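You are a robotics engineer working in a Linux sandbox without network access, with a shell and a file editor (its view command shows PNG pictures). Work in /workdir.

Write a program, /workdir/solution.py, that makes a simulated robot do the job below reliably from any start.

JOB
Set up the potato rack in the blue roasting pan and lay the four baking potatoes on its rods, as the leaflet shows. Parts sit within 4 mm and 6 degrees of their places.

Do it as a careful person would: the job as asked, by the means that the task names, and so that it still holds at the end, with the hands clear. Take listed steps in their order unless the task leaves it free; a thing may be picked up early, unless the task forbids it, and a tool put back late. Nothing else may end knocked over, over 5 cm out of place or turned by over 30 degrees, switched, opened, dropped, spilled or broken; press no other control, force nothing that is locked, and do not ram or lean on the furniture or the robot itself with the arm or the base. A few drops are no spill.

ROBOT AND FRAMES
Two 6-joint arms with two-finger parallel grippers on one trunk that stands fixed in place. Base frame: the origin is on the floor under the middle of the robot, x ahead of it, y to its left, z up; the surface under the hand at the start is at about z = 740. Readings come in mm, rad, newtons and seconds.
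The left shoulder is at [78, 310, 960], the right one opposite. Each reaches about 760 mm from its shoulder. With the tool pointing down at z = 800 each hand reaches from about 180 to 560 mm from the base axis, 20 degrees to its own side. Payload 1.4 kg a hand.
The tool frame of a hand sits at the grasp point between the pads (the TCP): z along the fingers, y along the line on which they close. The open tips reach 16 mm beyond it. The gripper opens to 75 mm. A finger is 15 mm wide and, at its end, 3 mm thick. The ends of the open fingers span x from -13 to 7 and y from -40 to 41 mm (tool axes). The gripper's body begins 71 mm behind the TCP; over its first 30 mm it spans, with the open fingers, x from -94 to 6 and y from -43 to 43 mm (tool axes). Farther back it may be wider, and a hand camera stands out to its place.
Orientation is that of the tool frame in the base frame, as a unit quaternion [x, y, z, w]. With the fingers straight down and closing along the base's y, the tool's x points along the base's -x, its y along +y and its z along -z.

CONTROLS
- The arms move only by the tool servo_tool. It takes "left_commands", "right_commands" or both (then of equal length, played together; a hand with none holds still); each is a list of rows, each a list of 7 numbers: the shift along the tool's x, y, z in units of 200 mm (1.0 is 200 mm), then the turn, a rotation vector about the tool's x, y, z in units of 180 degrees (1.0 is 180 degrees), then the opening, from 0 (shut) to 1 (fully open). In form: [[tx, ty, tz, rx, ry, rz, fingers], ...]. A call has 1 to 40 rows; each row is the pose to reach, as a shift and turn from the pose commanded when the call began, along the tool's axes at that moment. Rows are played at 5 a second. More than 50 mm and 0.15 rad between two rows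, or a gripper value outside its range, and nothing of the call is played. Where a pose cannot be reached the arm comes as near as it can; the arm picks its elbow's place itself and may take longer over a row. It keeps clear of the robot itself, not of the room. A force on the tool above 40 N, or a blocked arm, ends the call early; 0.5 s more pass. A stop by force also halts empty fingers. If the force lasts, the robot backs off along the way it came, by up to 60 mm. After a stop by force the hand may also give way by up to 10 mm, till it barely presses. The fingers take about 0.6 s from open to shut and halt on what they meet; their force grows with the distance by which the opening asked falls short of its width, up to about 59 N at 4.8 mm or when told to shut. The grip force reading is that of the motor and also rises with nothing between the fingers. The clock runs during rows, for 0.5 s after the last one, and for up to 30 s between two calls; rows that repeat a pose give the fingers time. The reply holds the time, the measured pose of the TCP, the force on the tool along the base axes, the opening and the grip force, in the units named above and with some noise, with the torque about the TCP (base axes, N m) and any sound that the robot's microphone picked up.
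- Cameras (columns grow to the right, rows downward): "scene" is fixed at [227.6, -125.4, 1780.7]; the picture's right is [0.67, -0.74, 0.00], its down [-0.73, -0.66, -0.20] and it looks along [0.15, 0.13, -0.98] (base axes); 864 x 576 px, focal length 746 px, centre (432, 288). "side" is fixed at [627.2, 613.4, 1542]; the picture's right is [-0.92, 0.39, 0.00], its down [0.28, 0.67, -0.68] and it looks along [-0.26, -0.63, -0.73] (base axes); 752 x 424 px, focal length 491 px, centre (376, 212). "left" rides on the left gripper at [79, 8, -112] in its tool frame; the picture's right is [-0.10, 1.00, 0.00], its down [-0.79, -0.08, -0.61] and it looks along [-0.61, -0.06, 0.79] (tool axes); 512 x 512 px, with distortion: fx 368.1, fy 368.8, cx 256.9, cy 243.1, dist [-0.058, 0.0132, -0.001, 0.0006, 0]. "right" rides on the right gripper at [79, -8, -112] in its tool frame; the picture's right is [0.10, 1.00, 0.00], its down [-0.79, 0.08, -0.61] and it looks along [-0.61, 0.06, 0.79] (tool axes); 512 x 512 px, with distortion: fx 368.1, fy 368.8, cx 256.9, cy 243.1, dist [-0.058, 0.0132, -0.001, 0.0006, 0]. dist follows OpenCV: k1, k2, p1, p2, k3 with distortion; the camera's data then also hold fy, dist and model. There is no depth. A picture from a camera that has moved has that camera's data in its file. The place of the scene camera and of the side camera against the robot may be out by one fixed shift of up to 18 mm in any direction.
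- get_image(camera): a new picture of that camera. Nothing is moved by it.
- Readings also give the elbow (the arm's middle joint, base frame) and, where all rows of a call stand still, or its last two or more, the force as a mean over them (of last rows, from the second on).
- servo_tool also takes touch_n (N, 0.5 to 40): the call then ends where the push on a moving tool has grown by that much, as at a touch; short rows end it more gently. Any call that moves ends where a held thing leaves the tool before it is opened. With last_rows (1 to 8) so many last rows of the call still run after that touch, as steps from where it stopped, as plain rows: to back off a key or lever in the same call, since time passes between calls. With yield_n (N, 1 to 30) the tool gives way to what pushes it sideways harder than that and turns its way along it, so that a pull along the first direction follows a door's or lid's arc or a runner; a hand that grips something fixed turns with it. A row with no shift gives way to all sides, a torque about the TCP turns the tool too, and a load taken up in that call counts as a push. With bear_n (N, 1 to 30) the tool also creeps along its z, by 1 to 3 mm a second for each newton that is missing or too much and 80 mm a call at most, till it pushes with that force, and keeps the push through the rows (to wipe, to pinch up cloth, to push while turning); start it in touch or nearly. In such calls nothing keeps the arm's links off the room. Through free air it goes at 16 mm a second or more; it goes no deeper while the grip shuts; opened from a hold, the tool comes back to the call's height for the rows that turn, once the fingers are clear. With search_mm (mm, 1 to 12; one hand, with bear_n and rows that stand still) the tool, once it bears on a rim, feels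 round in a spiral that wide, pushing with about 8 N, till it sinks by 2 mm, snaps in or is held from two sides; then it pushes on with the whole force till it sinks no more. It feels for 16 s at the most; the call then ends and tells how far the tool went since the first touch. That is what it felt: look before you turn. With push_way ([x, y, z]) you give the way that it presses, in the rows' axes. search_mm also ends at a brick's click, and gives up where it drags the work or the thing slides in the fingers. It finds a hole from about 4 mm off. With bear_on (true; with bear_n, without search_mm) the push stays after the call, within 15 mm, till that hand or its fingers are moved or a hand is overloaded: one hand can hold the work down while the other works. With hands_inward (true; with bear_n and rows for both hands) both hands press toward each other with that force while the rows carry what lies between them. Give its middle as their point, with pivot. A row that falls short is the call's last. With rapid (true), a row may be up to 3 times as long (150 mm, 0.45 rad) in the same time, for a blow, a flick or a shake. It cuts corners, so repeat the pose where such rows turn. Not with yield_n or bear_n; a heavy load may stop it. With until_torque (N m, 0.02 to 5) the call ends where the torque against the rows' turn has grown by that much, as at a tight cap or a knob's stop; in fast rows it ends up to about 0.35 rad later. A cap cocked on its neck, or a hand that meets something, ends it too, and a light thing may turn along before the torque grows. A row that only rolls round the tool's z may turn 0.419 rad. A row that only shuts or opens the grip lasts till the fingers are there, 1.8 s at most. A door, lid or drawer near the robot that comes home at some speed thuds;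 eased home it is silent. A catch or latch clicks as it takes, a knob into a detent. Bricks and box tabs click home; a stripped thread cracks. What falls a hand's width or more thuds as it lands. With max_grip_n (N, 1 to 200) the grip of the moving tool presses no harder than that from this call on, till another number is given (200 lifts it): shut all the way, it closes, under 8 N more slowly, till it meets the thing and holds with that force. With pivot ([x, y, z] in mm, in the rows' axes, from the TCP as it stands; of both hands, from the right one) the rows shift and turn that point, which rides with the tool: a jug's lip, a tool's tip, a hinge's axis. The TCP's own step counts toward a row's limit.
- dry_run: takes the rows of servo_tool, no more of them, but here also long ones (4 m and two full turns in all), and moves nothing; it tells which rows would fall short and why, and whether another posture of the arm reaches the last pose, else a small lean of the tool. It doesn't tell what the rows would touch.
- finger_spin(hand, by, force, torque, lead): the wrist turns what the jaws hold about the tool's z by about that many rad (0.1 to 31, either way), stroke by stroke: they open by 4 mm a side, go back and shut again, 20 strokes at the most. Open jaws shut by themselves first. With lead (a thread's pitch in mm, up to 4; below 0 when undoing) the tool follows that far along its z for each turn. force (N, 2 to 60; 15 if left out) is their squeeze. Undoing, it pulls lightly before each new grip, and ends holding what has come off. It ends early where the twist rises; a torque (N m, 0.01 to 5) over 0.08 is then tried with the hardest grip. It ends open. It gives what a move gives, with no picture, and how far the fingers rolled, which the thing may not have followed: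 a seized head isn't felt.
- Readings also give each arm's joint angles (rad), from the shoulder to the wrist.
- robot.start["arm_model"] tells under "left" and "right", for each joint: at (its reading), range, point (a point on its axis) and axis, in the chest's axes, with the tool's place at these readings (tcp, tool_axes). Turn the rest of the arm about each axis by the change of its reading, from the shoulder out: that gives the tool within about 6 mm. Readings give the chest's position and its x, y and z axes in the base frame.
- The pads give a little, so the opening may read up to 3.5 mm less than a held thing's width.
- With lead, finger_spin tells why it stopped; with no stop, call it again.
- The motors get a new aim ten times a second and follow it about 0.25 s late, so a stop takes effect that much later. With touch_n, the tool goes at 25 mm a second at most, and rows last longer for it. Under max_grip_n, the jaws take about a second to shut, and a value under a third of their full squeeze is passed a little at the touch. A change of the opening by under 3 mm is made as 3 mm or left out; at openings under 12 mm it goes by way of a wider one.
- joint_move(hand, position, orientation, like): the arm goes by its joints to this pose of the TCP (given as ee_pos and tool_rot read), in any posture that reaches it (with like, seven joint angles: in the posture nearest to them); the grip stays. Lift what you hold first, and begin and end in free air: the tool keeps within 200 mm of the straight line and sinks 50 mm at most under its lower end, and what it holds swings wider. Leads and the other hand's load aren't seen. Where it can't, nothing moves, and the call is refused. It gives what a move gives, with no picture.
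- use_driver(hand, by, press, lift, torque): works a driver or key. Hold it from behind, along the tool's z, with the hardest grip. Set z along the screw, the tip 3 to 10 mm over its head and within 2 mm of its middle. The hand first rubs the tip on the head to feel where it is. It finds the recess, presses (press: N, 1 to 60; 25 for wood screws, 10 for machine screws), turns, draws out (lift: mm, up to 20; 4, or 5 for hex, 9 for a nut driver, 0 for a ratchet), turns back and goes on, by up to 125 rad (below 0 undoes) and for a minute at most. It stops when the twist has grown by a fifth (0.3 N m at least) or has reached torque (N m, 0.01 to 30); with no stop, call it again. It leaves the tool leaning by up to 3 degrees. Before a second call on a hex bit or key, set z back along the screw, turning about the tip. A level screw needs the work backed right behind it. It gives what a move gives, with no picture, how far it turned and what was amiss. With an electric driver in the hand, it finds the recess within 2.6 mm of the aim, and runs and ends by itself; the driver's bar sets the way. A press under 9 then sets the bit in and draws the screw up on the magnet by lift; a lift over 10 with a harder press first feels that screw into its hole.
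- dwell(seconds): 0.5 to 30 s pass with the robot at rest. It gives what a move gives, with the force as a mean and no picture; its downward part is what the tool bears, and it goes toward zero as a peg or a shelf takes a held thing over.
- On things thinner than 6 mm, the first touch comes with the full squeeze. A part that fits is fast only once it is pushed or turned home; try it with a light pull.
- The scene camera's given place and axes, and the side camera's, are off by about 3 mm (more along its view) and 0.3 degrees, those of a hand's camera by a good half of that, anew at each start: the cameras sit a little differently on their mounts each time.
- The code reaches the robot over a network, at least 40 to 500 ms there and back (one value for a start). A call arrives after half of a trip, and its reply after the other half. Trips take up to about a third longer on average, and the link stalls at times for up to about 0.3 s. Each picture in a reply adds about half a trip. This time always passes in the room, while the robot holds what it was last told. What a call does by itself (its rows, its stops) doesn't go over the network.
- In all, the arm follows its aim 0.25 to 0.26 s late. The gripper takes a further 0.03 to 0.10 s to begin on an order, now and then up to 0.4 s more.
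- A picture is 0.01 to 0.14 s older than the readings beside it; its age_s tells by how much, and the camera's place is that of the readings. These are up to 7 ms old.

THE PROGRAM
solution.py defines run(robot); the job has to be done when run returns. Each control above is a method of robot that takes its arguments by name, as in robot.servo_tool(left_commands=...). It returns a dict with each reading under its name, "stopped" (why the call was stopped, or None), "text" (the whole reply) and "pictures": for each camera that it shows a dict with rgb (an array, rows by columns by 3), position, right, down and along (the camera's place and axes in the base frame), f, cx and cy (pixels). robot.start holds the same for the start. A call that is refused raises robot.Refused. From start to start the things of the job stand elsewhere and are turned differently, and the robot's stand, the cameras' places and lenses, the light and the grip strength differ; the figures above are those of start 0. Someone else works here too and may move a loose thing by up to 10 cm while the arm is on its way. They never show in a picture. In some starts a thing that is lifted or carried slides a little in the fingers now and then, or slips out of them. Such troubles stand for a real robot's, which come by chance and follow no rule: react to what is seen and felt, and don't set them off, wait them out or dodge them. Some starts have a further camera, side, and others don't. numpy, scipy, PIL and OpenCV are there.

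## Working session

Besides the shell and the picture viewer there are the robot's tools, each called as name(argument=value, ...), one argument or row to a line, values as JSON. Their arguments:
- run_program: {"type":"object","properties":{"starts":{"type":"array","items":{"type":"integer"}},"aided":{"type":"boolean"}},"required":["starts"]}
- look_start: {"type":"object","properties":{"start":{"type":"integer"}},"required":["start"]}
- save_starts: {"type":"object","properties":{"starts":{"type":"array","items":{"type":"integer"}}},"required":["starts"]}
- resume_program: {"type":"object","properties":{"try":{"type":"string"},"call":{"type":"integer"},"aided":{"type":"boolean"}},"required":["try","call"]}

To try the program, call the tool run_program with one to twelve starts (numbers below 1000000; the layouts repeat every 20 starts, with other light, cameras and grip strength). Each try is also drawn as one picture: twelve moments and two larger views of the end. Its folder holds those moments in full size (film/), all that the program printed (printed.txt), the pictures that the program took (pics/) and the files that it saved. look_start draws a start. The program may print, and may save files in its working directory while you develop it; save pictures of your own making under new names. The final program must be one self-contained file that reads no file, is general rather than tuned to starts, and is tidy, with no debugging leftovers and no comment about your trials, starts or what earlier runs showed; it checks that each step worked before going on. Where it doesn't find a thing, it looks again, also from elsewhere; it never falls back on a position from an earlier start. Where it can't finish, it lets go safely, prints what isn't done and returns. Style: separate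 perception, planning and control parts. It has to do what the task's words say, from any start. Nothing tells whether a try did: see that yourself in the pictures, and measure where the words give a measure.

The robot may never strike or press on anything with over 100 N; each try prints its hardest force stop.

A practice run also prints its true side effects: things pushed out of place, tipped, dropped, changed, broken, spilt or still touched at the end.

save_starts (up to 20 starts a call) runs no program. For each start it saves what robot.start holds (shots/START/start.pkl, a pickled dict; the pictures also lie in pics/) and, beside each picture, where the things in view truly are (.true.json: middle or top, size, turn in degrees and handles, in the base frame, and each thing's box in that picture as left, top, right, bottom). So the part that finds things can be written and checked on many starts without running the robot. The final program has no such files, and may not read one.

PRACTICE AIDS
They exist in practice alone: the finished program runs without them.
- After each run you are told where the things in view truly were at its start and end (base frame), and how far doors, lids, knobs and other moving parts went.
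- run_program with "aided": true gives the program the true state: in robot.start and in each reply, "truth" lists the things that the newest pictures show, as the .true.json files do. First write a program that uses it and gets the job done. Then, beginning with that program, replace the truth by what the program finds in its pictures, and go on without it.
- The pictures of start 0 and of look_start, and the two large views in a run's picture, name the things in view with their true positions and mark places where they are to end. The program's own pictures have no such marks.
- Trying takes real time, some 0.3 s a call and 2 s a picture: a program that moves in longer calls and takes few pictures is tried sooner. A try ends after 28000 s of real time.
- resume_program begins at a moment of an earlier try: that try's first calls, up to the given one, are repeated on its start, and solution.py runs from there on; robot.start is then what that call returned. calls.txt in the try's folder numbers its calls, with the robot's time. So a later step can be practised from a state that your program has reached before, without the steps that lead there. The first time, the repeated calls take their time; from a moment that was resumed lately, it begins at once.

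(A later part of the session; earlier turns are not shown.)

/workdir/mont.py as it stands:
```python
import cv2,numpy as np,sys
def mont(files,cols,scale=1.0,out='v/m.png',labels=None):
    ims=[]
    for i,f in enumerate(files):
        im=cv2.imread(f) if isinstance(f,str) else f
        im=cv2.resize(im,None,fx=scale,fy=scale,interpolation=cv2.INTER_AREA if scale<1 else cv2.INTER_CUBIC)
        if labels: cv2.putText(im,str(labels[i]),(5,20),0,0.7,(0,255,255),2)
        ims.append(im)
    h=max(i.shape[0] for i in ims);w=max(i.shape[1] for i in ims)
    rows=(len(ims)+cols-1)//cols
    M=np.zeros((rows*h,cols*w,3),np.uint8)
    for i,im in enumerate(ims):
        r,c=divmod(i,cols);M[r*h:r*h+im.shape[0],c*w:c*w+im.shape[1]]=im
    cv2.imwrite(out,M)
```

View /workdir/v/a.png

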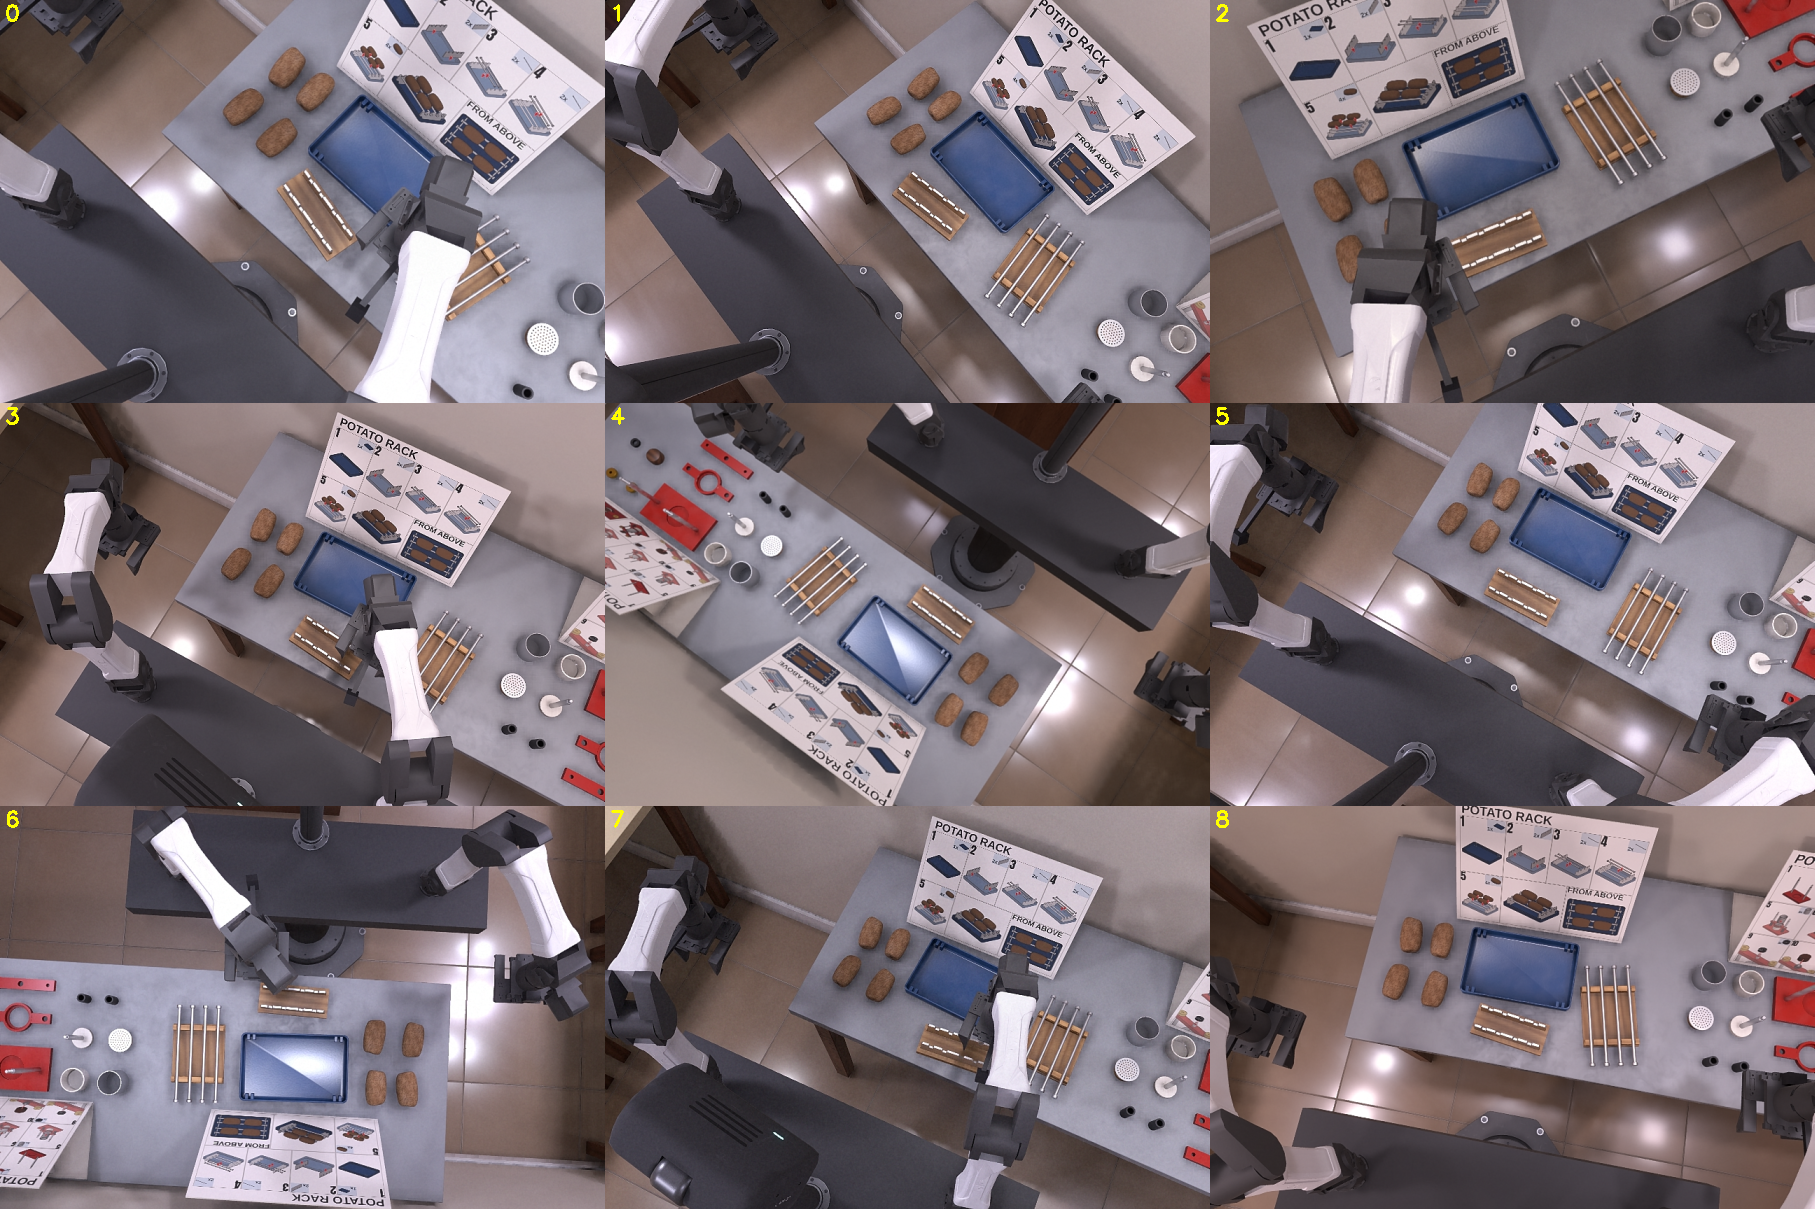

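View /workdir/v/b.png

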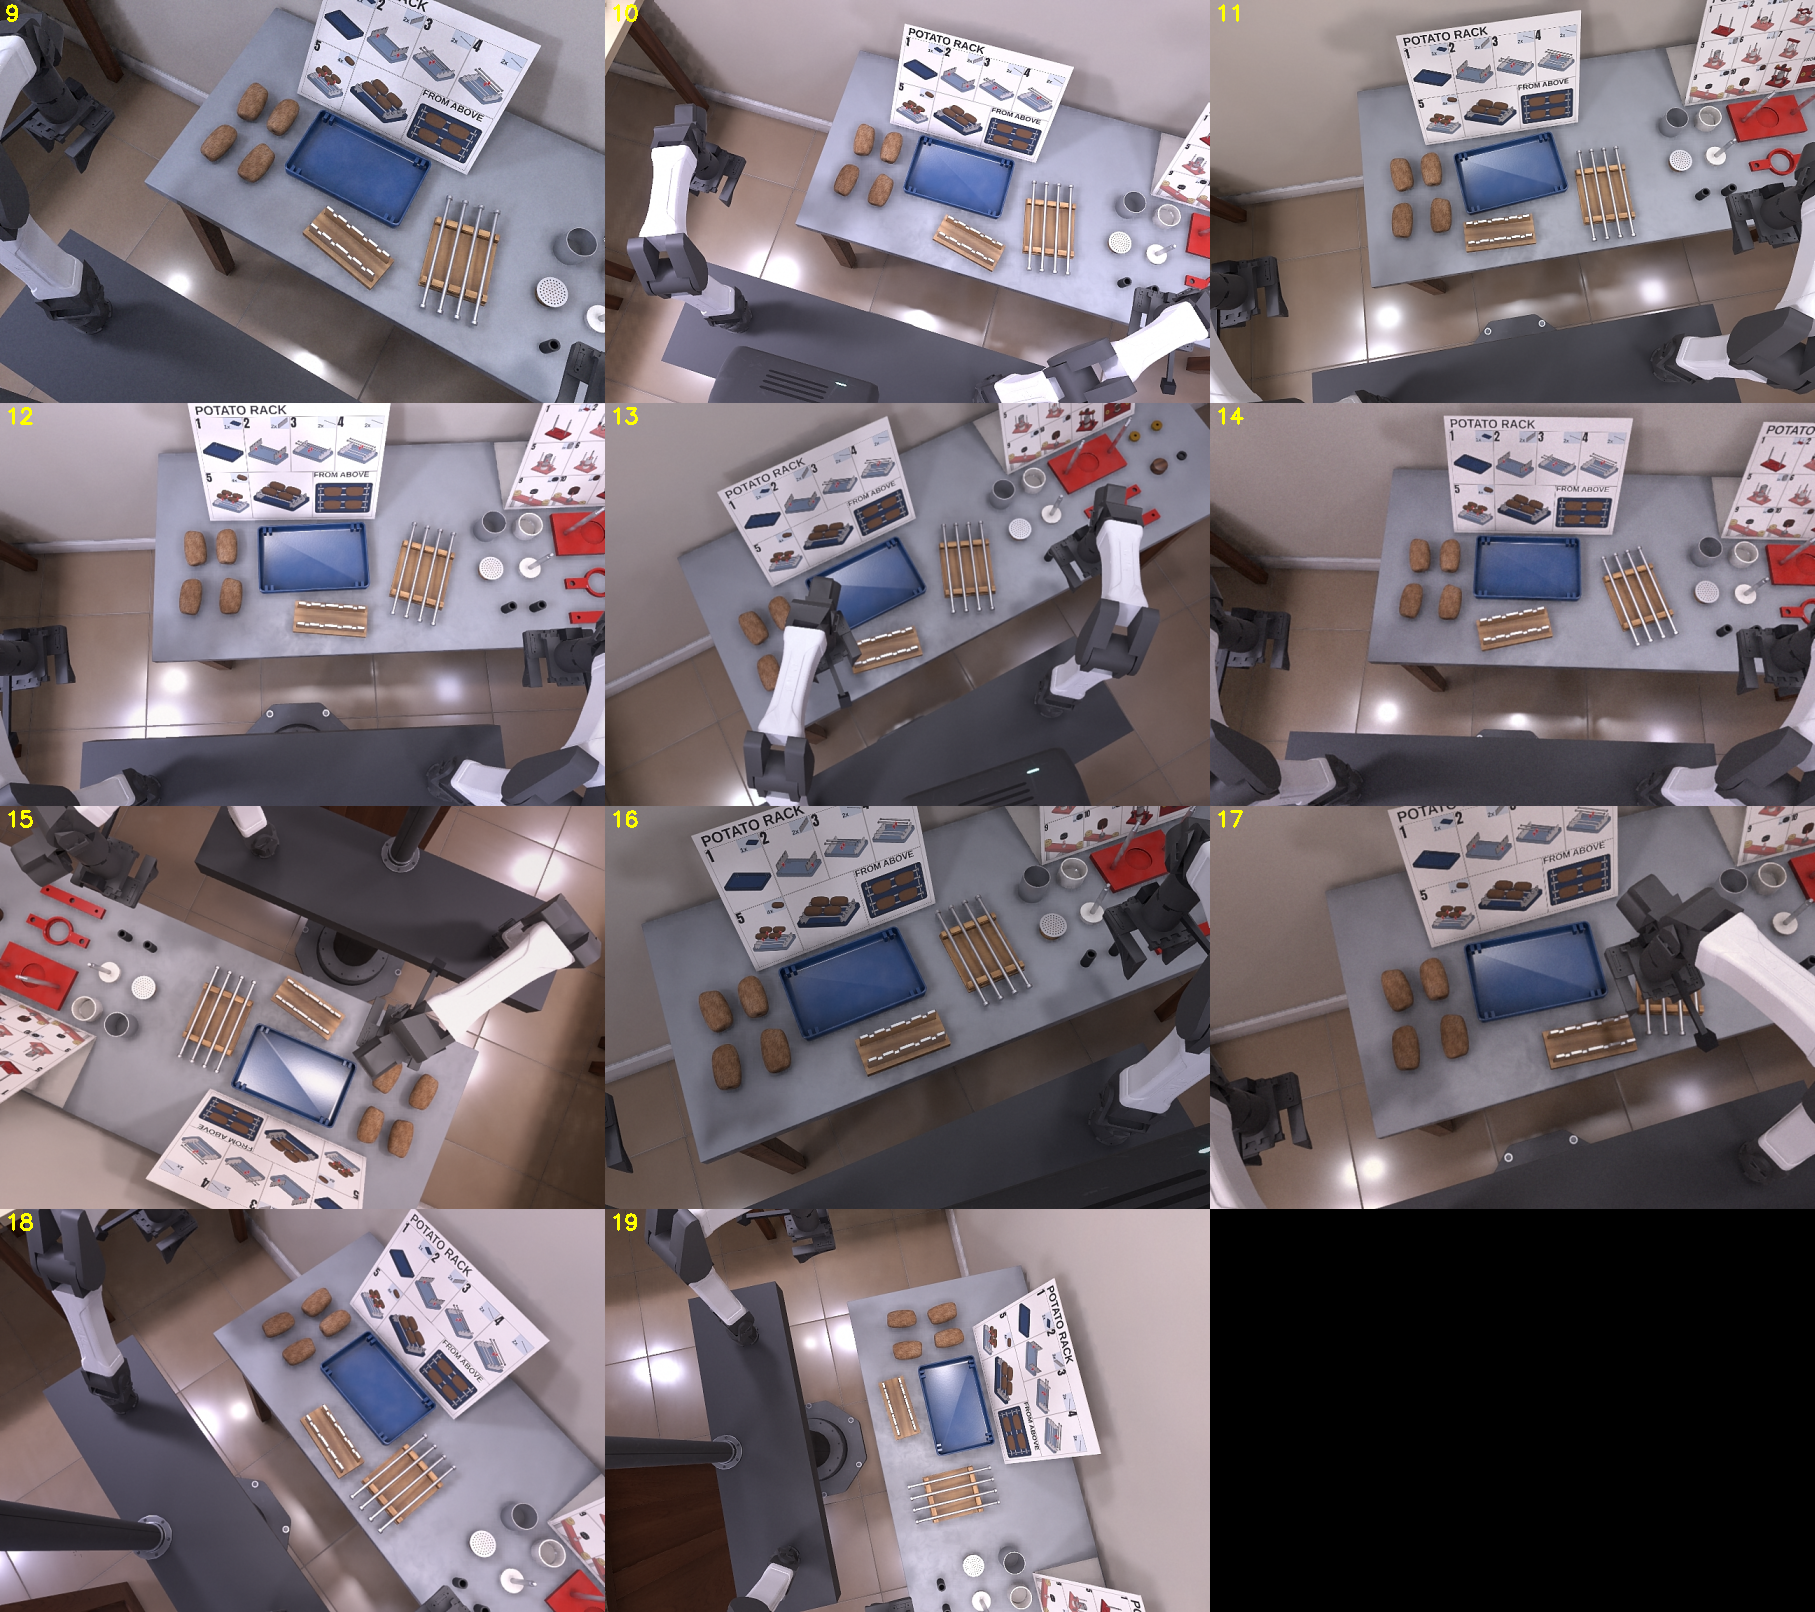

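```bash
cd /workdir; python3 -c "
import cv2
a=cv2.imread('shots/16/pics/000_scene.png')[0:400,110:620]
cv2.imwrite('v/a.png',cv2.resize(a,None,fx=3.2,fy=3.2,interpolation=cv2.INTER_CUBIC))
import json
for i in range(20):
    seen={}
    for c in ['scene','side','left','right']:
        for x in json.load(open(f'shots/{i}/pics/000_{c}.true.json'))['things']:
            if x['name'] in('roasting pan','plate holder','rod rest','notched plate','rack rod'): seen[(x['name'],tuple(x['centre']))]=x['yaw']
    print(i,[(k[0][:7],[int(v) for v in k[1][:2]],int(y)) for k,y in seen.items()])
"
```

```text
0 [('roastin', [535, -57], -91), ('notched', [350, -19], -103), ('notched', [396, -30], -103), ('rack ro', [490, -260], -16), ('rack ro', [481, -291], -16), ('rack ro', [472, -323], -16), ('rack ro', [464, -355], -16), ('plate h', [373, -25], -103), ('rod res', [477, -308], -106)]
1 [('roastin', [585, 0], -90), ('notched', [394, 27], -80), ('notched', [441, 35], -80), ('rack ro', [490, -190], 11), ('rack ro', [496, -223], 11), ('rack ro', [502, -255], 11), ('rack ro', [508, -287], 11)]
2 [('roastin', [567, -14], -91), ('notched', [373, 32], -93), ('notched', [421, 30], -93), ('rack ro', [518, -225], 4), ('rack ro', [521, -258], 4), ('rack ro', [523, -291], 4), ('rack ro', [525, -324], 4), ('plate h', [397, 31], -93)]
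3 [('roastin', [535, 0], -90), ('notched', [331, -12], -96), ('notched', [379, -17], -96), ('rack ro', [453, -218], -8), ('rack ro', [448, -251], -8), ('rack ro', [443, -284], -8), ('rack ro', [438, -316], -8), ('plate h', [355, -15], -96), ('rod res', [445, -268], -98)]
4 [('roastin', [564, -57], -93), ('notched', [390, -11], -92), ('notched', [438, -13], -92), ('rack ro', [539, -283], -12), ('rack ro', [532, -315], -12), ('rack ro', [525, -347], -12), ('rack ro', [518, -380], -12)]
5 [('roastin', [585, -50], -90), ('notched', [370, -16], -89), ('notched', [418, -16], -89), ('rack ro', [490, -261], -2), ('rack ro', [489, -294], -2), ('rack ro', [487, -327], -2), ('rack ro', [486, -360], -2), ('rod res', [488, -311], -92)]
6 [('roastin', [523, -8], -88), ('notched', [329, -19], -92), ('notched', [377, -21], -92), ('rack ro', [500, -204], 2), ('rack ro', [501, -237], 2), ('rack ro', [502, -270], 2), ('rack ro', [504, -303], 2), ('plate h', [353, -20], -92), ('rod res', [502, -254], -88)]
7 [('roastin', [574, -107], -94), ('notched', [384, -150], -85), ('notched', [432, -146], -85), ('rack ro', [517, -319], -3), ('rack ro', [516, -352], -3), ('rack ro', [514, -384], -3), ('rack ro', [512, -417], -3), ('plate h', [408, -148], -85), ('rod res', [515, -369], -93)]
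8 [('roastin', [575, 46], -90), ('notched', [399, 46], -98), ('notched', [446, 40], -98), ('rack ro', [489, -138], 11), ('rack ro', [495, -170], 11), ('rack ro', [502, -203], 11), ('rack ro', [508, -235], 11)]
9 [('roastin', [585, 50], -90), ('notched', [395, -10], -102), ('notched', [442, -20], -102), ('rack ro', [497, -172], 11), ('rack ro', [503, -204], 11), ('rack ro', [510, -237], 11), ('rack ro', [516, -269], 11)]
10 [('roastin', [585, -100], -90), ('notched', [394, -168], -102), ('notched', [441, -179], -102), ('rack ro', [510, -318], 10), ('rack ro', [515, -351], 10), ('rack ro', [521, -383], 10), ('rack ro', [527, -416], 10)]
11 [('roastin', [570, -53], -85), ('notched', [393, 1], -92), ('notched', [441, -1], -92), ('rack ro', [477, -235], -3), ('rack ro', [476, -268], -3), ('rack ro', [474, -301], -3), ('rack ro', [473, -334], -3)]
12 [('roastin', [576, -63], -90), ('notched', [397, -96], -97), ('notched', [444, -102], -97), ('rack ro', [540, -285], -18), ('rack ro', [529, -317], -18), ('rack ro', [519, -348], -18), ('rack ro', [509, -379], -18)]
13 [('roastin', [528, -70], -90), ('notched', [336, -31], -102), ('notched', [383, -42], -102), ('rack ro', [472, -279], -23), ('rack ro', [460, -310], -23), ('rack ro', [447, -340], -23), ('rack ro', [434, -371], -23), ('plate h', [360, -37], -102)]
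14 [('roastin', [585, -50], -90), ('notched', [400, -26], -77), ('notched', [447, -15], -77), ('rack ro', [502, -282], 18), ('rack ro', [512, -313], 18), ('rack ro', [523, -344], 18), ('rack ro', [533, -376], 18)]
15 [('roastin', [526, -19], -89), ('notched', [336, -50], -102), ('notched', [383, -60], -102), ('rack ro', [475, -200], 2), ('rack ro', [476, -233], 2), ('rack ro', [477, -266], 2), ('rack ro', [478, -299], 2), ('plate h', [360, -55], -102)]
16 [('roastin', [518, -1], -89), ('notched', [333, -48], -91), ('notched', [381, -49], -91), ('rack ro', [485, -233], 1), ('rack ro', [485, -266], 1), ('rack ro', [486, -299], 1), ('rack ro', [487, -332], 1)]
17 [('roastin', [523, -54], -94), ('notched', [327, -115], -94), ('notched', [375, -118], -94), ('rack ro', [445, -268], -17), ('rack ro', [436, -299], -17), ('rack ro', [426, -331], -17), ('rack ro', [416, -362], -17), ('plate h', [351, -116], -94), ('rod res', [431, -316], -107)]
18 [('roastin', [584, -7], -90), ('notched', [382, -47], -95), ('notched', [429, -50], -95), ('rack ro', [476, -184], 2), ('rack ro', [476, -217], 2), ('rack ro', [477, -250], 2), ('rack ro', [478, -283], 2)]
19 [('roastin', [585, 0], -90), ('notched', [399, 26], -85), ('notched', [447, 30], -85), ('rack ro', [519, -199], 1), ('rack ro', [520, -232], 1), ('rack ro', [520, -265], 1), ('rack ro', [521, -298], 1)]
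```

View /workdir/v/a.png

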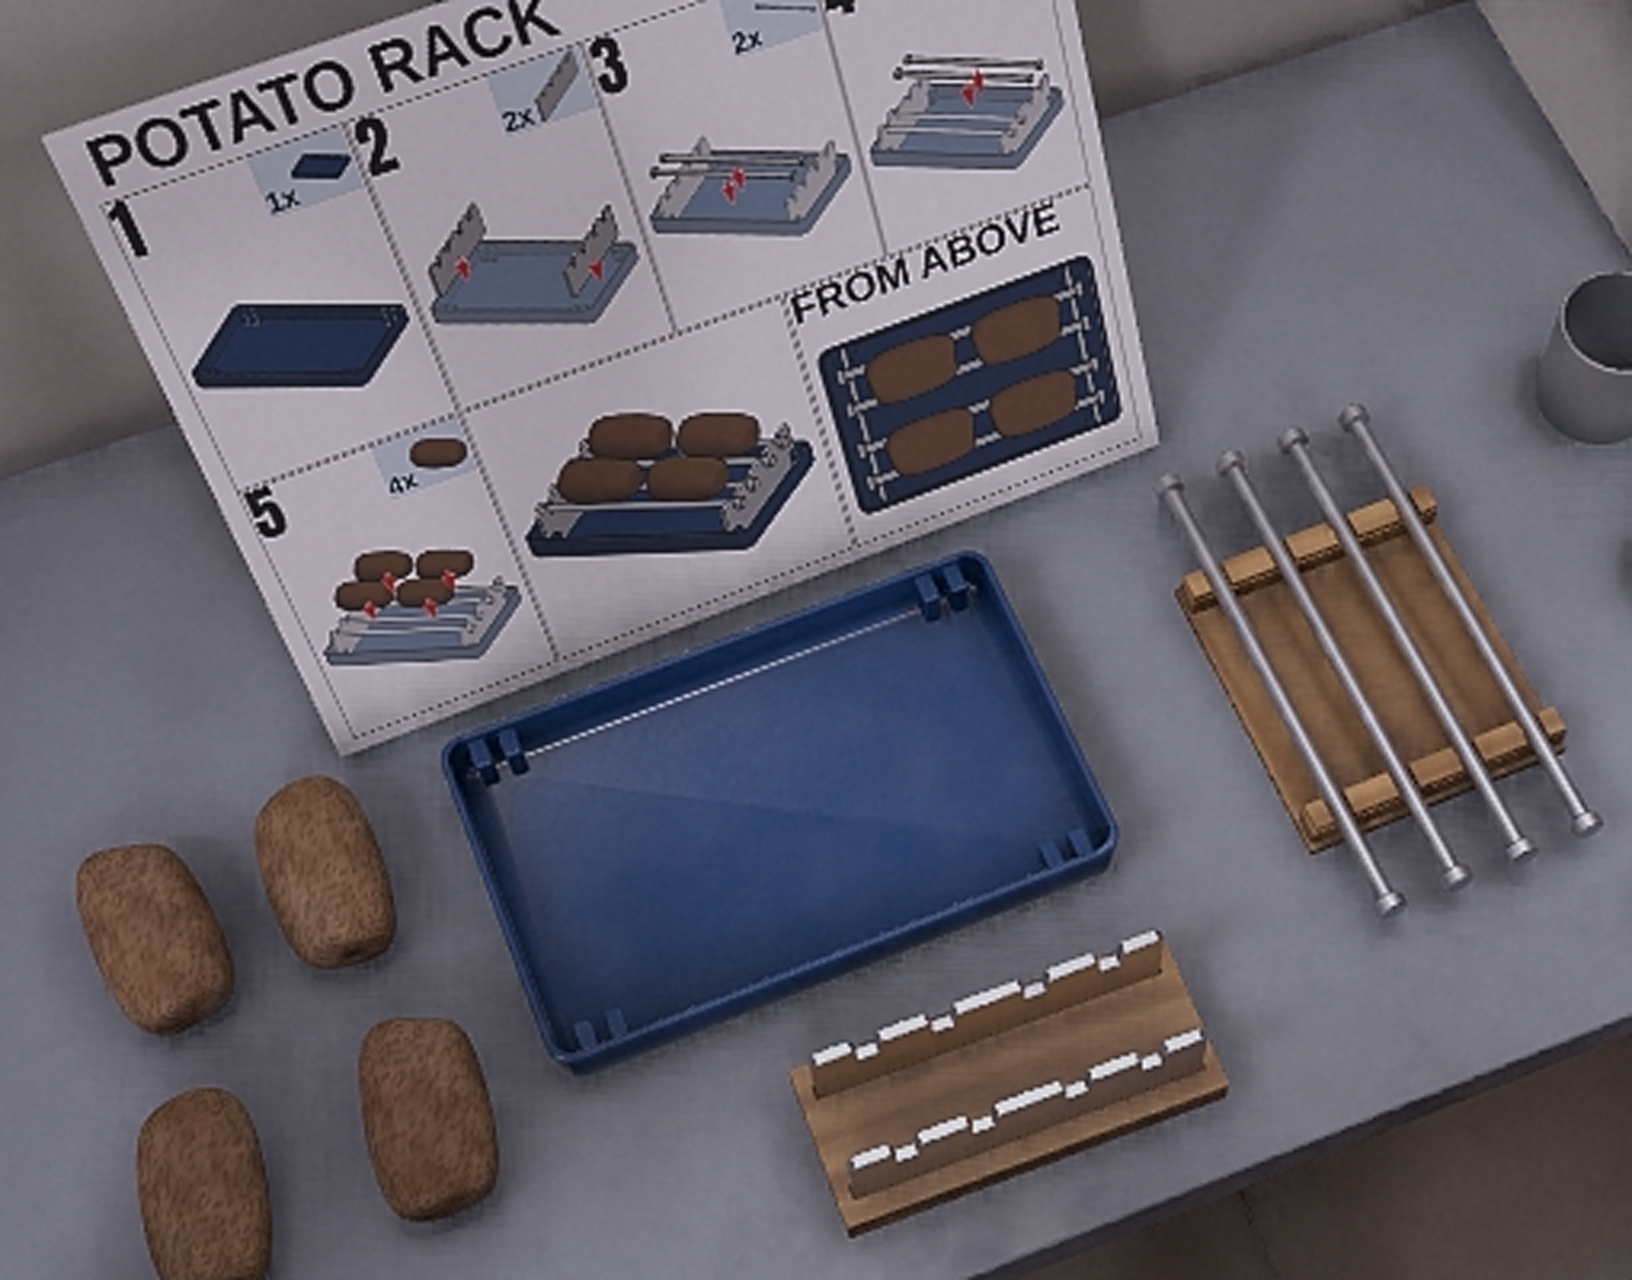

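```bash
cd /workdir; cat > kin.py <<'E'
import numpy as np, pickle
from scipy.spatial.transform import Rotation as Rot
def unit(v):
    v=np.asarray(v,float); return v/np.linalg.norm(v)
def rot(v): return Rot.from_rotvec(np.asarray(v,float)).as_matrix()
def pose(R,p):
    T=np.eye(4);T[:3,:3]=R;T[:3,3]=p;return T
def rodr(a,t):
    K=np.array([[0,-a[2],a[1]],[a[2],0,-a[0]],[-a[1],a[0],0]])
    return np.eye(3)+np.sin(t)*K+(1-np.cos(t))*K@K
class Chain:
    J=[0,1,3,4,5,6]
    def __init__(s,start,hand):
        m=start['arm_model'][hand]
        s.q0=np.array(m['at'])[s.J]; s.lim=np.array(m['range'])[s.J]
        s.pt=np.array(m['point'])[s.J]+np.array(start['chest position']); s.ax=np.array([unit(m['axis'][j]) for j in s.J])
        R=Rot.from_matrix(np.array(m['tool_axes']).T).as_matrix()
        s.T0=pose(R,np.array(m['tcp'])+np.array(start['chest position']))
    def fk(s,q,full=False):
        R=np.eye(3);p=np.zeros(3);P=[];A=[]
        for i in range(6):
            P.append(R@s.pt[i]+p);A.append(R@s.ax[i])
            r=rodr(s.ax[i],q[i]-s.q0[i]); p=p+R@(s.pt[i]-r@s.pt[i]); R=R@r
        T=pose(R,p)@s.T0
        return (T,np.array(P),np.array(A)) if full else T
    def ik(s,T,q=None,n=60):
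        q=s.q0.copy() if q is None else np.array(q,float)
        for _ in range(n):
            F,P,A=s.fk(q,True)
            e=np.r_[T[:3,3]-F[:3,3],200*Rot.from_matrix(T[:3,:3]@F[:3,:3].T).as_rotvec()]
            if np.linalg.norm(e)<0.05: break
            Jm=np.vstack([np.cross(A,F[:3,3]-P).T,200*A.T])
            d=np.linalg.solve(Jm.T@Jm+25*np.eye(6),Jm.T@e)
            d*=min(1,0.4/np.abs(d).max())
            q=np.clip(q+d,s.lim[:,0],s.lim[:,1])
        return q,np.linalg.norm(e)
DOWN=np.diag([-1.,1,-1])
def Rz(d): return rot([0,0,np.radians(d)])
def Ry(d): return rot([0,np.radians(d),0])
def Rx(d): return rot([np.radians(d),0,0])
E
cat > t1.py <<'E'
from kin import *
np.set_printoptions(precision=2,suppress=True,linewidth=160)
st=pickle.load(open('shots/0/start.pkl','rb'))
C={h:Chain(st,h) for h in('left','right')}
for i in (1,2,6):
    s=pickle.load(open(f'shots/{i}/start.pkl','rb'))
    for h in C: print(C[h].fk(np.array(s[h+'_joint angles'])[Chain.J])[:3,3],s[h+'_ee_pos'])
for h in C:
    T,P,A=C[h].fk([0,0,np.pi/2,np.pi/2,np.pi/2,0],True);print(h,T,P,A,sep='\n')
def tr(h,p,R):
    q,e=C[h].ik(pose(R,p)); return f'{q} {e:.0f}'
print('plate place')
for h,p in(('right',[585,-60,790]),('right',[535,-170,790]),('left',[585,-210+220,790]),('left',[585,160,790])):
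    for t in(0,10,20,30,40): print(h,p,t,tr(h,p,Ry(-t)@DOWN))
E
python3 t1.py
```

```text
[ 259.88  468.26 1005.7 ] [260.5, 467.9, 1005.7]
[ 267.61 -458.56  956.35] [267.4, -458.9, 956.1]
[293.02 161.67 989.91] [293.2, 161.6, 990.1]
[ 261.83 -465.13  956.67] [261.9, -465.5, 956.8]
[263.65 462.55 955.23] [264.0, 462.8, 955.3]
[ 255.17  -92.64 1019.16] [255.6, -92.7, 1019.1]
left
[[  -1.      0.      0.    280.89]
 [   0.      1.      0.    299.98]
 [  -0.      0.     -1.   1043.67]
 [   0.      0.      0.      1.  ]]
[[  59.9   300.    919.1 ]
 [  79.9   299.97  960.  ]
 [  79.93  300.   1224.05]
 [ 324.95  299.97 1284.  ]
 [ 364.45  300.02 1210.05]
 [ 324.95  300.01 1174.7 ]]
[[ 0.  0. -1.]
 [ 0.  1.  0.]
 [ 0.  1. -0.]
 [ 0.  1. -0.]
 [ 1. -0.  0.]
 [-0. -0.  1.]]
right
[[  -1.      0.      0.    280.94]
 [   0.      1.      0.   -299.98]
 [  -0.      0.     -1.   1043.72]
 [   0.      0.      0.      1.  ]]
[[  59.9  -300.    919.1 ]
 [  79.93 -300.    960.  ]
 [  79.85 -299.99 1223.99]
 [ 324.92 -299.96 1283.97]
 [ 364.4  -299.98 1209.98]
 [ 324.91 -300.04 1174.67]]
[[ 0.  0.  1.]
 [ 0.  1.  0.]
 [ 0.  1.  0.]
 [ 0.  1.  0.]
 [-1.  0. -0.]
 [ 0.  0. -1.]]
plate place
right [585, -60, 790] 0 [0.4  1.55 0.04 1.53 1.57 0.4 ] 82
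right [585, -60, 790] 10 [0.42 1.52 0.07 1.37 1.64 0.41] 47
right [585, -60, 790] 20 [0.44 1.54 0.03 1.26 1.72 0.42] 10
right [585, -60, 790] 30 [0.46 1.11 0.92 0.63 1.8  0.41] 0
right [585, -60, 790] 40 [0.49 0.97 1.27 0.27 1.88 0.39] 0
right [535, -170, 790] 0 [0.25 1.38 0.35 1.41 1.57 0.25] 4
right [535, -170, 790] 10 [0.26 1.05 1.   0.93 1.62 0.26] 0
right [535, -170, 790] 20 [0.28 0.87 1.35 0.59 1.66 0.26] 0
right [535, -170, 790] 30 [0.29 0.75 1.62 0.27 1.72 0.26] 0
right [535, -170, 790] 40 [ 0.31  0.67  1.84 -0.05  1.77  0.24] 0
left [585, 10, 790] 0 [0.47 1.55 0.03 1.52 1.57 0.47] 102
left [585, 10, 790] 10 [0.49 1.5  0.13 1.34 1.65 0.49] 68
left [585, 10, 790] 20 [0.52 1.34 0.43 1.05 1.74 0.49] 33
left [585, 10, 790] 30 [0.54 1.32 0.5  0.86 1.83 0.48] 0
left [585, 10, 790] 40 [0.57 1.09 1.03 0.41 1.93 0.46] 0
left [585, 160, 790] 0 [0.24 1.55 0.03 1.54 1.57 0.24] 51
left [585, 160, 790] 10 [0.25 1.53 0.03 1.4  1.61 0.25] 15
left [585, 160, 790] 20 [0.27 1.11 0.89 0.81 1.66 0.25] 0
left [585, 160, 790] 30 [0.28 0.93 1.28 0.43 1.71 0.25] 0
left [585, 160, 790] 40 [0.3  0.83 1.55 0.09 1.76 0.23] 0
```

```bash
cd /workdir; cat > base.py <<'E'
import numpy as np, pickle, cv2
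from scipy.spatial.transform import Rotation as Rot
def unit(v):
    v=np.asarray(v,float); return v/np.linalg.norm(v)
def rot(v): return Rot.from_rotvec(np.asarray(v,float)).as_matrix()
def pose(R,p):
    T=np.eye(4);T[:3,:3]=R;T[:3,3]=p;return T
inv=np.linalg.inv
DOWN=np.diag([-1.,1,-1])
def Rz(d): return rot([0,0,np.radians(d)])
def Ry(d): return rot([0,np.radians(d),0])
def Rx(d): return rot([np.radians(d),0,0])
def tool(r,h): return pose(Rot.from_quat(r[h+'_tool_rot']).as_matrix(),r[h+'_ee_pos'])
LOG=[]
class Arm:
    def __init__(s,robot,h):
        s.r=robot;s.h=h;s.cmd=tool(robot.start,h);s.g=robot.start[h+'_gripper_width']/75.;s.g=min(1,s.g)
    def go(s,T,g=None,step=35,astep=0.12,hold=2,**kw):
        g=s.g if g is None else g
        while True:
            D=inv(s.cmd)@T; v=Rot.from_matrix(D[:3,:3]).as_rotvec()
            n=max(1,int(np.ceil(max(np.linalg.norm(D[:3,3])/step,np.linalg.norm(v)/astep))))
            m=min(n,36)
            rows=[[*(D[:3,3]*k/n/200),*(v*k/n/np.pi),g] for k in range(1,m+1)]
            rows+=[rows[-1]]*hold
            r=s.r.servo_tool(**{s.h+'_commands':[[float(x) for x in w] for w in rows]},**kw)
            s.cmd=s.cmd@pose(rot(v*m/n),D[:3,3]*m/n); s.g=g; s.last=r
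            if r['stopped']: print('STOP',r['text']); s.cmd=tool(r,s.h); return r
            if m==n: return r
    def snap(s,tag,cams=None):
        for c in cams or [s.h]:
            r=s.r.get_image(camera=c); LOG.append((tag,c,r))
        return r
def save(): pickle.dump(LOG,open('log.pkl','wb'))
E
cat base.py > solution.py; cat >> solution.py <<'E'
def run(robot):
    R=Arm(robot,'right');L=Arm(robot,'left')
    print(robot.dry_run(right_commands=[[0,0,0,0,0,0,1]])['text'])
    print(robot.dry_run(right_commands=[[-3,0,0,0,0,0,1]])['text'])
    def v(A,tag,p,Rm):
        r=A.go(pose(Rm@DOWN,p)); r2=A.snap(tag)
        e=inv(A.cmd)@tool(r,A.h)
        print(tag,r['time'],np.round(tool(r,A.h)[:3,3]-A.cmd[:3,3],1),np.round(np.degrees(Rot.from_matrix(e[:3,:3]).as_rotvec()),1),r[A.h+'_contact_force'],list(r['pictures']))
        return r,r2
    r,r2=v(R,'rods',[480,-283,950],np.eye(3)); print(r['text']);print(r2['text']);print(r2.keys(),r2.get('truth'))
    v(R,'rods2',[470,-283,850],np.eye(3))
    v(R,'rods3',[450,-283,810],np.eye(3))
    v(R,'rods4',[450,-283,850],Rz(60))
    v(R,'rods5',[420,-283,810],Rz(90))
    v(R,'up',[450,-150,950],np.eye(3))
    v(R,'pan1',[480,-60,950],Rz(10))
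    v(R,'pan2',[480,-110,850],Ry(-10))
    v(R,'pan3',[460,-110,810],np.eye(3))
    v(R,'pan4',[560,-110,810],Ry(-20))
    v(R,'pan5',[560,-110,850],Rz(70)@Ry(-10)@Rx(15))
    v(R,'leaf1',[560,-90,930],Ry(-25))
    v(R,'leaf2',[590,-120,880],Ry(-35))
    v(R,'up',[450,-100,950],np.eye(3))
    v(R,'plate1',[380,-50,900],np.eye(3))
    v(R,'plate2',[340,-50,840],Ry(-10))
    v(R,'plate3',[357,-50,850],Rz(90))
    v(R,'up',[350,-200,950],Rz(30))
    v(R,'home',[280,-450,960],np.eye(3))
    v(L,'pot1',[480,240,950],np.eye(3))
    v(L,'pot2',[450,190,840],np.eye(3))
    v(L,'pot3',[450,190,820],Rz(-80))
    v(L,'up',[480,150,900],Rz(-40))
    v(L,'pan1',[500,60,950],Rz(-20)@Ry(-10))
    v(L,'pan2',[500,110,850],Ry(-10))
    v(L,'leaf1',[580,80,920],Ry(-30))
    v(L,'home',[280,450,960],np.eye(3))
    save()
E
```

```text
(no output)
```

run_program(
  starts=[16],
  aided=true,
)

```text
start 16: the program ran to its end; ended at 62 s after 56 calls; force stops 0; side effects: none; picture: runs/002_start16/film.png
truly, at the start (base frame, mm): roasting pan middle [518.0, -1.0, 754.0], turned -89.0 degrees; notched plate middle [333.0, -48.0, 772.0], turned -91.0 degrees; notched plate middle [381.0, -49.0, 772.0], turned -91.0 degrees; rack rod middle [485.0, -233.0, 762.0], turned 1.0 degrees; rack rod middle [485.0, -266.0, 762.0], turned 1.0 degrees; rack rod middle [486.0, -299.0, 762.0], turned 1.0 degrees; rack rod middle [487.0, -332.0, 762.0], turned 1.0 degrees; baking potato middle [434.0, 190.0, 760.0], turned -6.0 degrees; baking potato middle [436.0, 288.0, 760.0], turned 175.0 degrees; baking potato middle [561.0, 200.0, 760.0], turned -178.0 degrees; baking potato middle [560.0, 278.0, 760.0], turned 7.0 degrees; spacer sleeve middle [380.0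, -480.0, 761.0], turned -90.0 degrees; spacer sleeve middle [380.0, -550.0, 761.0], turned -90.0 degrees; ricing disc middle [480.0, -450.0, 761.0], turned -90.0 degrees; disc rest middle [480.0, -450.0, 750.0], turned -90.0 degrees; press plunger middle [480.0, -550.0, 797.0], turned -90.0 degrees
truly, at the end (base frame, mm): roasting pan middle [518.0, -1.0, 754.0], turned -89.0 degrees; notched plate middle [333.0, -48.0, 772.0], turned -91.0 degrees; notched plate middle [381.0, -49.0, 772.0], turned -91.0 degrees; rack rod middle [485.0, -233.0, 762.0], turned 1.0 degrees; rack rod middle [485.0, -266.0, 762.0], turned 1.0 degrees; rack rod middle [486.0, -299.0, 762.0], turned 1.0 degrees; rack rod middle [487.0, -332.0, 762.0], turned 1.0 degrees; baking potato middle [434.0, 190.0, 760.0], turned -6.0 degrees; baking potato middle [436.0, 288.0, 760.0], turned 175.0 degrees; baking potato middle [561.0, 200.0, 760.0], turned -178.0 degrees; baking potato middle [560.0, 278.0, 760.0], turned 7.0 degrees; spacer sleeve middle [380.0, -480.0, 761.0], turned -90.0 degrees; spacer sleeve middle [380.0, -550.0, 761.0], turned -90.0 degrees; ricing disc middle [480.0, -450.0, 761.0], turned -90.0 degrees; press plunger middle [480.0, -550.0, 797.0], turned -90.0 degrees; disc rest middle [480.0, -450.0, 750.0], turned -90.0 degrees
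size': [88.0, 54.0, 42.0], 'yaw': 7.0, 'tilt': 13, 'foot_top_z': [732.0, 788.0]}, {'name': 'rod rest', 'centre': [486.0, -283.0, 751.0], 'size': [132.0, 150.0, 22.0], 'yaw': -89.0, 'tilt': 0, 'foot_top_z': [740.0, 762.0]}, {'name': 'ricing disc', 'centre': [480.0, -450.0, 761.0], 'size': [59.0, 59.0, 2.0], 'yaw': -90.0, 'tilt': 0, 'foot_top_z': [760.0, 762.0]}, {'name': 'disc rest', 'centre': [480.0, -450.0, 750.0], 'size': [50.0, 50.0, 20.0], 'yaw': -90.0, 'tilt': 0, 'foot_top_z': [740.0, 760.0]}, {'name': 'hopper tube', 'centre': [585.0, -455.0, 770.0], 'size': [60.0, 60.0, 60.0], 'yaw': -90.0, 'tilt': 0, 'foot_top_z': [740.0, 800.0]}, {'name': 'spacer sleeve', 'centre': [380.0, -480.0, 761.0], 'size': [22.0, 22.0, 42.0], 'yaw': -90.0, 'tilt': 0, 'foot_top_z': [740.0, 782.0]}]
rods2 4.5 [ 1.4  0.9 -3.9] [-0.1  0.8 -0. ] [3.7, -0.2, -0.7] []
rods3 6.0 [-0.3  0.9 -4.4] [-0.1  0.8 -0.1] [2.8, -0.8, 0.0] []
rods4 8.8 [ 1.3 -0.5 -4.5] [-0.4  0.2  0.7] [3.2, 0.9, -0.1] []
rods5 10.9 [-1.1 -1.1 -3.6] [-0.7  0.1  0.6] [4.2, -0.1, -1.5] []
up 14.7 [ 2.8 -0.8  2.7] [-0.5 -1.1 -0.2] [0.6, -0.5, 0.9] []
pan1 15.6 [-25.6 -81.4   1.8] [-0.5 -1.8  8.7] [-4.2, -1.3, -1.5] []
pan2 17.4 [-36.8 -78.   -5.2] [1.4 0.9 8.1] [2.5, 0.8, 0.2] []
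pan3 18.8 [-36.9 -77.6   0.7] [ 0.1 -0.8  8.4] [-4.4, -1.3, 0.4] []
pan4 20.5 [-39.1 -90.1   0.6] [2.4 0.1 8.4] [-1.4, 0.0, 0.7] []
pan5 23.9 [-20.6 -91.7  -1.4] [ 6.6 -5.   9.1] [-5.9, -0.9, -0.6] []
leaf1 27.3 [-36.9 -93.1  -9.1] [ 4.  -0.2  9.1] [2.5, 0.9, -0.2] []
leaf2 28.7 [-43.9 -94.9  -8.5] [ 5.6 -0.2  8.7] [3.6, 1.2, 0.5] []
up 31.0 [-38.1 -76.   -5.6] [ 0.3 -1.6 10.1] [-1.8, -0.3, -0.8] []
plate1 32.6 [-25.2 -62.6 -10.4] [ 0.3 -0.9 10. ] [1.4, 1.4, 0.4] []
plate2 34.2 [-23.7 -53.9 -10.8] [ 1.9 -0.  10. ] [1.8, 0.7, 0.4] []
plate3 38.0 [-24.2 -58.3  -5. ] [ 1.5 -0.1 10.9] [-2.0, -1.3, -0.6] []
up 40.9 [-51.2 -52.  -10.5] [ 0.8 -0.8  9.6] [1.7, 1.4, 0.9] []
home 43.5 [-99.5 -34.3  -8.9] [ 0.2 -1.1 10.4] [-0.6, 1.0, -0.2] []
pot1 46.0 [-4.8  7.1  2.7] [ 0.3 -0.8  0.1] [-1.5, 0.4, 0.0] []
pot2 47.8 [-3.4  5.6 -1.9] [0.3 0.  0.2] [2.0, 0.0, 0.3] []
pot3 51.2 [-5.9  6.2 -4.4] [ 0.6  0.4 -0.6] [1.8, -0.2, -1.0] []
up 53.5 [-3.9  6.1  2.6] [-0.3 -0.9  0.2] [-4.1, 2.0, -2.0] []
pan1 54.7 [-10.7  44.4 -19.1] [0.9 3.  8.7] [-3.4, 1.8, 0.1] []
pan2 56.5 [-13.8  44.1 -25.2] [-0.3  3.9  9.4] [2.9, -1.2, 0.4] []
leaf1 58.3 [-18.5  36.  -34. ] [2.3 4.8 8.6] [-0.8, 0.1, -1.1] []
home 62.2 [45.2 67.6  4.2] [-2.5  2.3  8. ] [-2.1, -2.0, -0.7] []
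```

```bash
cd /workdir/runs/002_start16; ls . pics | head -80; cut -c1-400 printed.txt | head -70; cut -c1-300 calls.txt | sed -n 10,20p
```

```text
.:
calls.txt
film
film.png
log.pkl
pics
printed.txt
solution.py

pics:
000_left.json
000_left.png
000_right.json
000_right.png
000_scene.json
000_scene.png
000_side.json
000_side.png
004_right.json
004_right.png
006_right.json
006_right.png
009_right.json
009_right.png
011_right.json
011_right.png
013_right.json
013_right.png
016_right.json
016_right.png
018_right.json
018_right.png
021_right.json
021_right.png
023_right.json
023_right.png
025_right.json
025_right.png
028_right.json
028_right.png
030_right.json
030_right.png
032_right.json
032_right.png
035_right.json
035_right.png
037_right.json
037_right.png
039_right.json
039_right.png
042_right.json
042_right.png
044_right.json
044_right.png
047_right.json
047_right.png
049_left.json
049_left.png
051_left.json
051_left.png
054_left.json
054_left.png
056_left.json
056_left.png
058_left.json
058_left.png
061_left.json
061_left.png
063_left.json
063_left.png
066_left.json
066_left.png
every row is in reach
right hand would fall short: row 1 (row 1: joint 4 at its end (1 is at the shoulder); short by 419.0 mm and 0.0 rad; no clear posture reaches the last pose from here)
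rods 2.9 [5.8 2.1 0. ] [-0.3 -2.3 -0.1] [0.1, -0.3, -0.2] []
time: 2.9
left_ee_pos: [266.9, 457.5, 955.2]
left_tool_rot: [-0.002, 1.0, 0.003, -0.003]
left_contact_force: [-0.4, -0.1, -1.0]
left_mean force: [0.0, 0.16, -0.01]
left_ft_torque: [0.01, 0.0, -0.01]
left_gripper_width: 75.0
left_grip_force: 0.1
left_joint angles: [-0.557, 0.098, 0.0, 1.822, 1.222, 1.58, -0.553]
left_elbow: [98.9, 324.1, 1223.1]
right_ee_pos: [485.8, -280.9, 950.0]
right_tool_rot: [-0.001, 1.0, 0.003, 0.02]
right_contact_force: [0.1, -0.3, -0.2]
right_mean force: [-1.83, 0.01, -0.8]
right_ft_torque: [0.02, -0.1, -0.02]
right_gripper_width: 75.0
right_grip_force: 0.1
right_joint angles: [0.04, 0.826, 0.0, 0.773, 1.503, 1.567, 0.038]
right_elbow: [274.1, -292.0, 1138.8]
right joints allow a turn about the tool's z of: [2.094, 0.0]
chest position: [-0.1, -0.2, 959.9]
chest axes: [[1.0, 0.0, 0.0], [0.0, 1.0, 0.0], [0.0, 0.0, 1.0]]
taken
dict_keys(['stopped', 'text', 'taken', 'truth', 'pictures']) [{'name': 'roasting pan', 'centre': [518.0, -1.0, 754.0], 'size': [270.0, 170.0, 28.0], 'yaw': -89.0, 'tilt': 0, 'foot_top_z': [740.0, 768.0]}, {'name': 'notched plate', 'centre': [333.0, -48.0, 772.0], 'size': [160.0, 5.0, 52.0], 'yaw': -91.0, 'tilt': 0, 'foot_top_z': [746.0, 798.0]}, {'name': 'notched plate', 'centre': [381.0, -49.0, 7
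rods2 4.5 [ 1.4  0.9 -3.9] [-0.1  0.8 -0. ] [3.7, -0.2, -0.7] []
rods3 6.0 [-0.3  0.9 -4.4] [-0.1  0.8 -0.1] [2.8, -0.8, 0.0] []
rods4 8.8 [ 1.3 -0.5 -4.5] [-0.4  0.2  0.7] [3.2, 0.9, -0.1] []
rods5 10.9 [-1.1 -1.1 -3.6] [-0.7  0.1  0.6] [4.2, -0.1, -1.5] []
up 14.7 [ 2.8 -0.8  2.7] [-0.5 -1.1 -0.2] [0.6, -0.5, 0.9] []
pan1 15.6 [-25.6 -81.4   1.8] [-0.5 -1.8  8.7] [-4.2, -1.3, -1.5] []
pan2 17.4 [-36.8 -78.   -5.2] [1.4 0.9 8.1] [2.5, 0.8, 0.2] []
pan3 18.8 [-36.9 -77.6   0.7] [ 0.1 -0.8  8.4] [-4.4, -1.3, 0.4] []
pan4 20.5 [-39.1 -90.1   0.6] [2.4 0.1 8.4] [-1.4, 0.0, 0.7] []
pan5 23.9 [-20.6 -91.7  -1.4] [ 6.6 -5.   9.1] [-5.9, -0.9, -0.6] []
leaf1 27.3 [-36.9 -93.1  -9.1] [ 4.  -0.2  9.1] [2.5, 0.9, -0.2] []
leaf2 28.7 [-43.9 -94.9  -8.5] [ 5.6 -0.2  8.7] [3.6, 1.2, 0.5] []
up 31.0 [-38.1 -76.   -5.6] [ 0.3 -1.6 10.1] [-1.8, -0.3, -0.8] []
plate1 32.6 [-25.2 -62.6 -10.4] [ 0.3 -0.9 10. ] [1.4, 1.4, 0.4] []
plate2 34.2 [-23.7 -53.9 -10.8] [ 1.9 -0.  10. ] [1.8, 0.7, 0.4] []
plate3 38.0 [-24.2 -58.3  -5. ] [ 1.5 -0.1 10.9] [-2.0, -1.3, -0.6] []
up 40.9 [-51.2 -52.  -10.5] [ 0.8 -0.8  9.6] [1.7, 1.4, 0.9] []
home 43.5 [-99.5 -34.3  -8.9] [ 0.2 -1.1 10.4] [-0.6, 1.0, -0.2] []
pot1 46.0 [-4.8  7.1  2.7] [ 0.3 -0.8  0.1] [-1.5, 0.4, 0.0] []
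pot2 47.8 [-3.4  5.6 -1.9] [0.3 0.  0.2] [2.0, 0.0, 0.3] []
pot3 51.2 [-5.9  6.2 -4.4] [ 0.6  0.4 -0.6] [1.8, -0.2, -1.0] []
up 53.5 [-3.9  6.1  2.6] [-0.3 -0.9  0.2] [-4.1, 2.0, -2.0] []
pan1 54.7 [-10.7  44.4 -19.1] [0.9 3.  8.7] [-3.4, 1.8, 0.1] []
pan2 56.5 [-13.8  44.1 -25.2] [-0.3  3.9  9.4] [2.9, -1.2, 0.4] []
leaf1 58.3 [-18.5  36.  -34. ] [2.3 4.8 8.6] [-0.8, 0.1, -1.1] []
home 62.2 [45.2 67.6  4.2] [-2.5  2.3  8. ] [-2.1, -2.0, -0.7] []
10 8.8 s get_image
11 10.9 s servo_tool
12 11.0 s get_image
13 14.7 s servo_tool
14 14.8 s get_image
15 15.6 s servo_tool
16 15.6 s get_image
17 17.4 s servo_tool
18 17.4 s get_image
19 18.8 s servo_tool
20 18.9 s get_image
```

```bash
cd /workdir; python3 -c "
from mont import *
import pickle
L=pickle.load(open('runs/002_start16/log.pkl','rb'))
ims=[r['pictures'][c]['rgb'][:,:,::-1].copy() for t,c,r in L];lab=[f'{i}{t}' for i,(t,c,r) in enumerate(L)]
k=[0,1,2,4,7,8,9,10,11,12,14,15]
mont([ims[i] for i in k],4,1.0,'v/a.png',[lab[i] for i in k])
k=[16,19,20,21,22,23,24,25]
mont([ims[i] for i in k],4,1.0,'v/b.png',[lab[i] for i in k])
"
```

```text
(no output)
```

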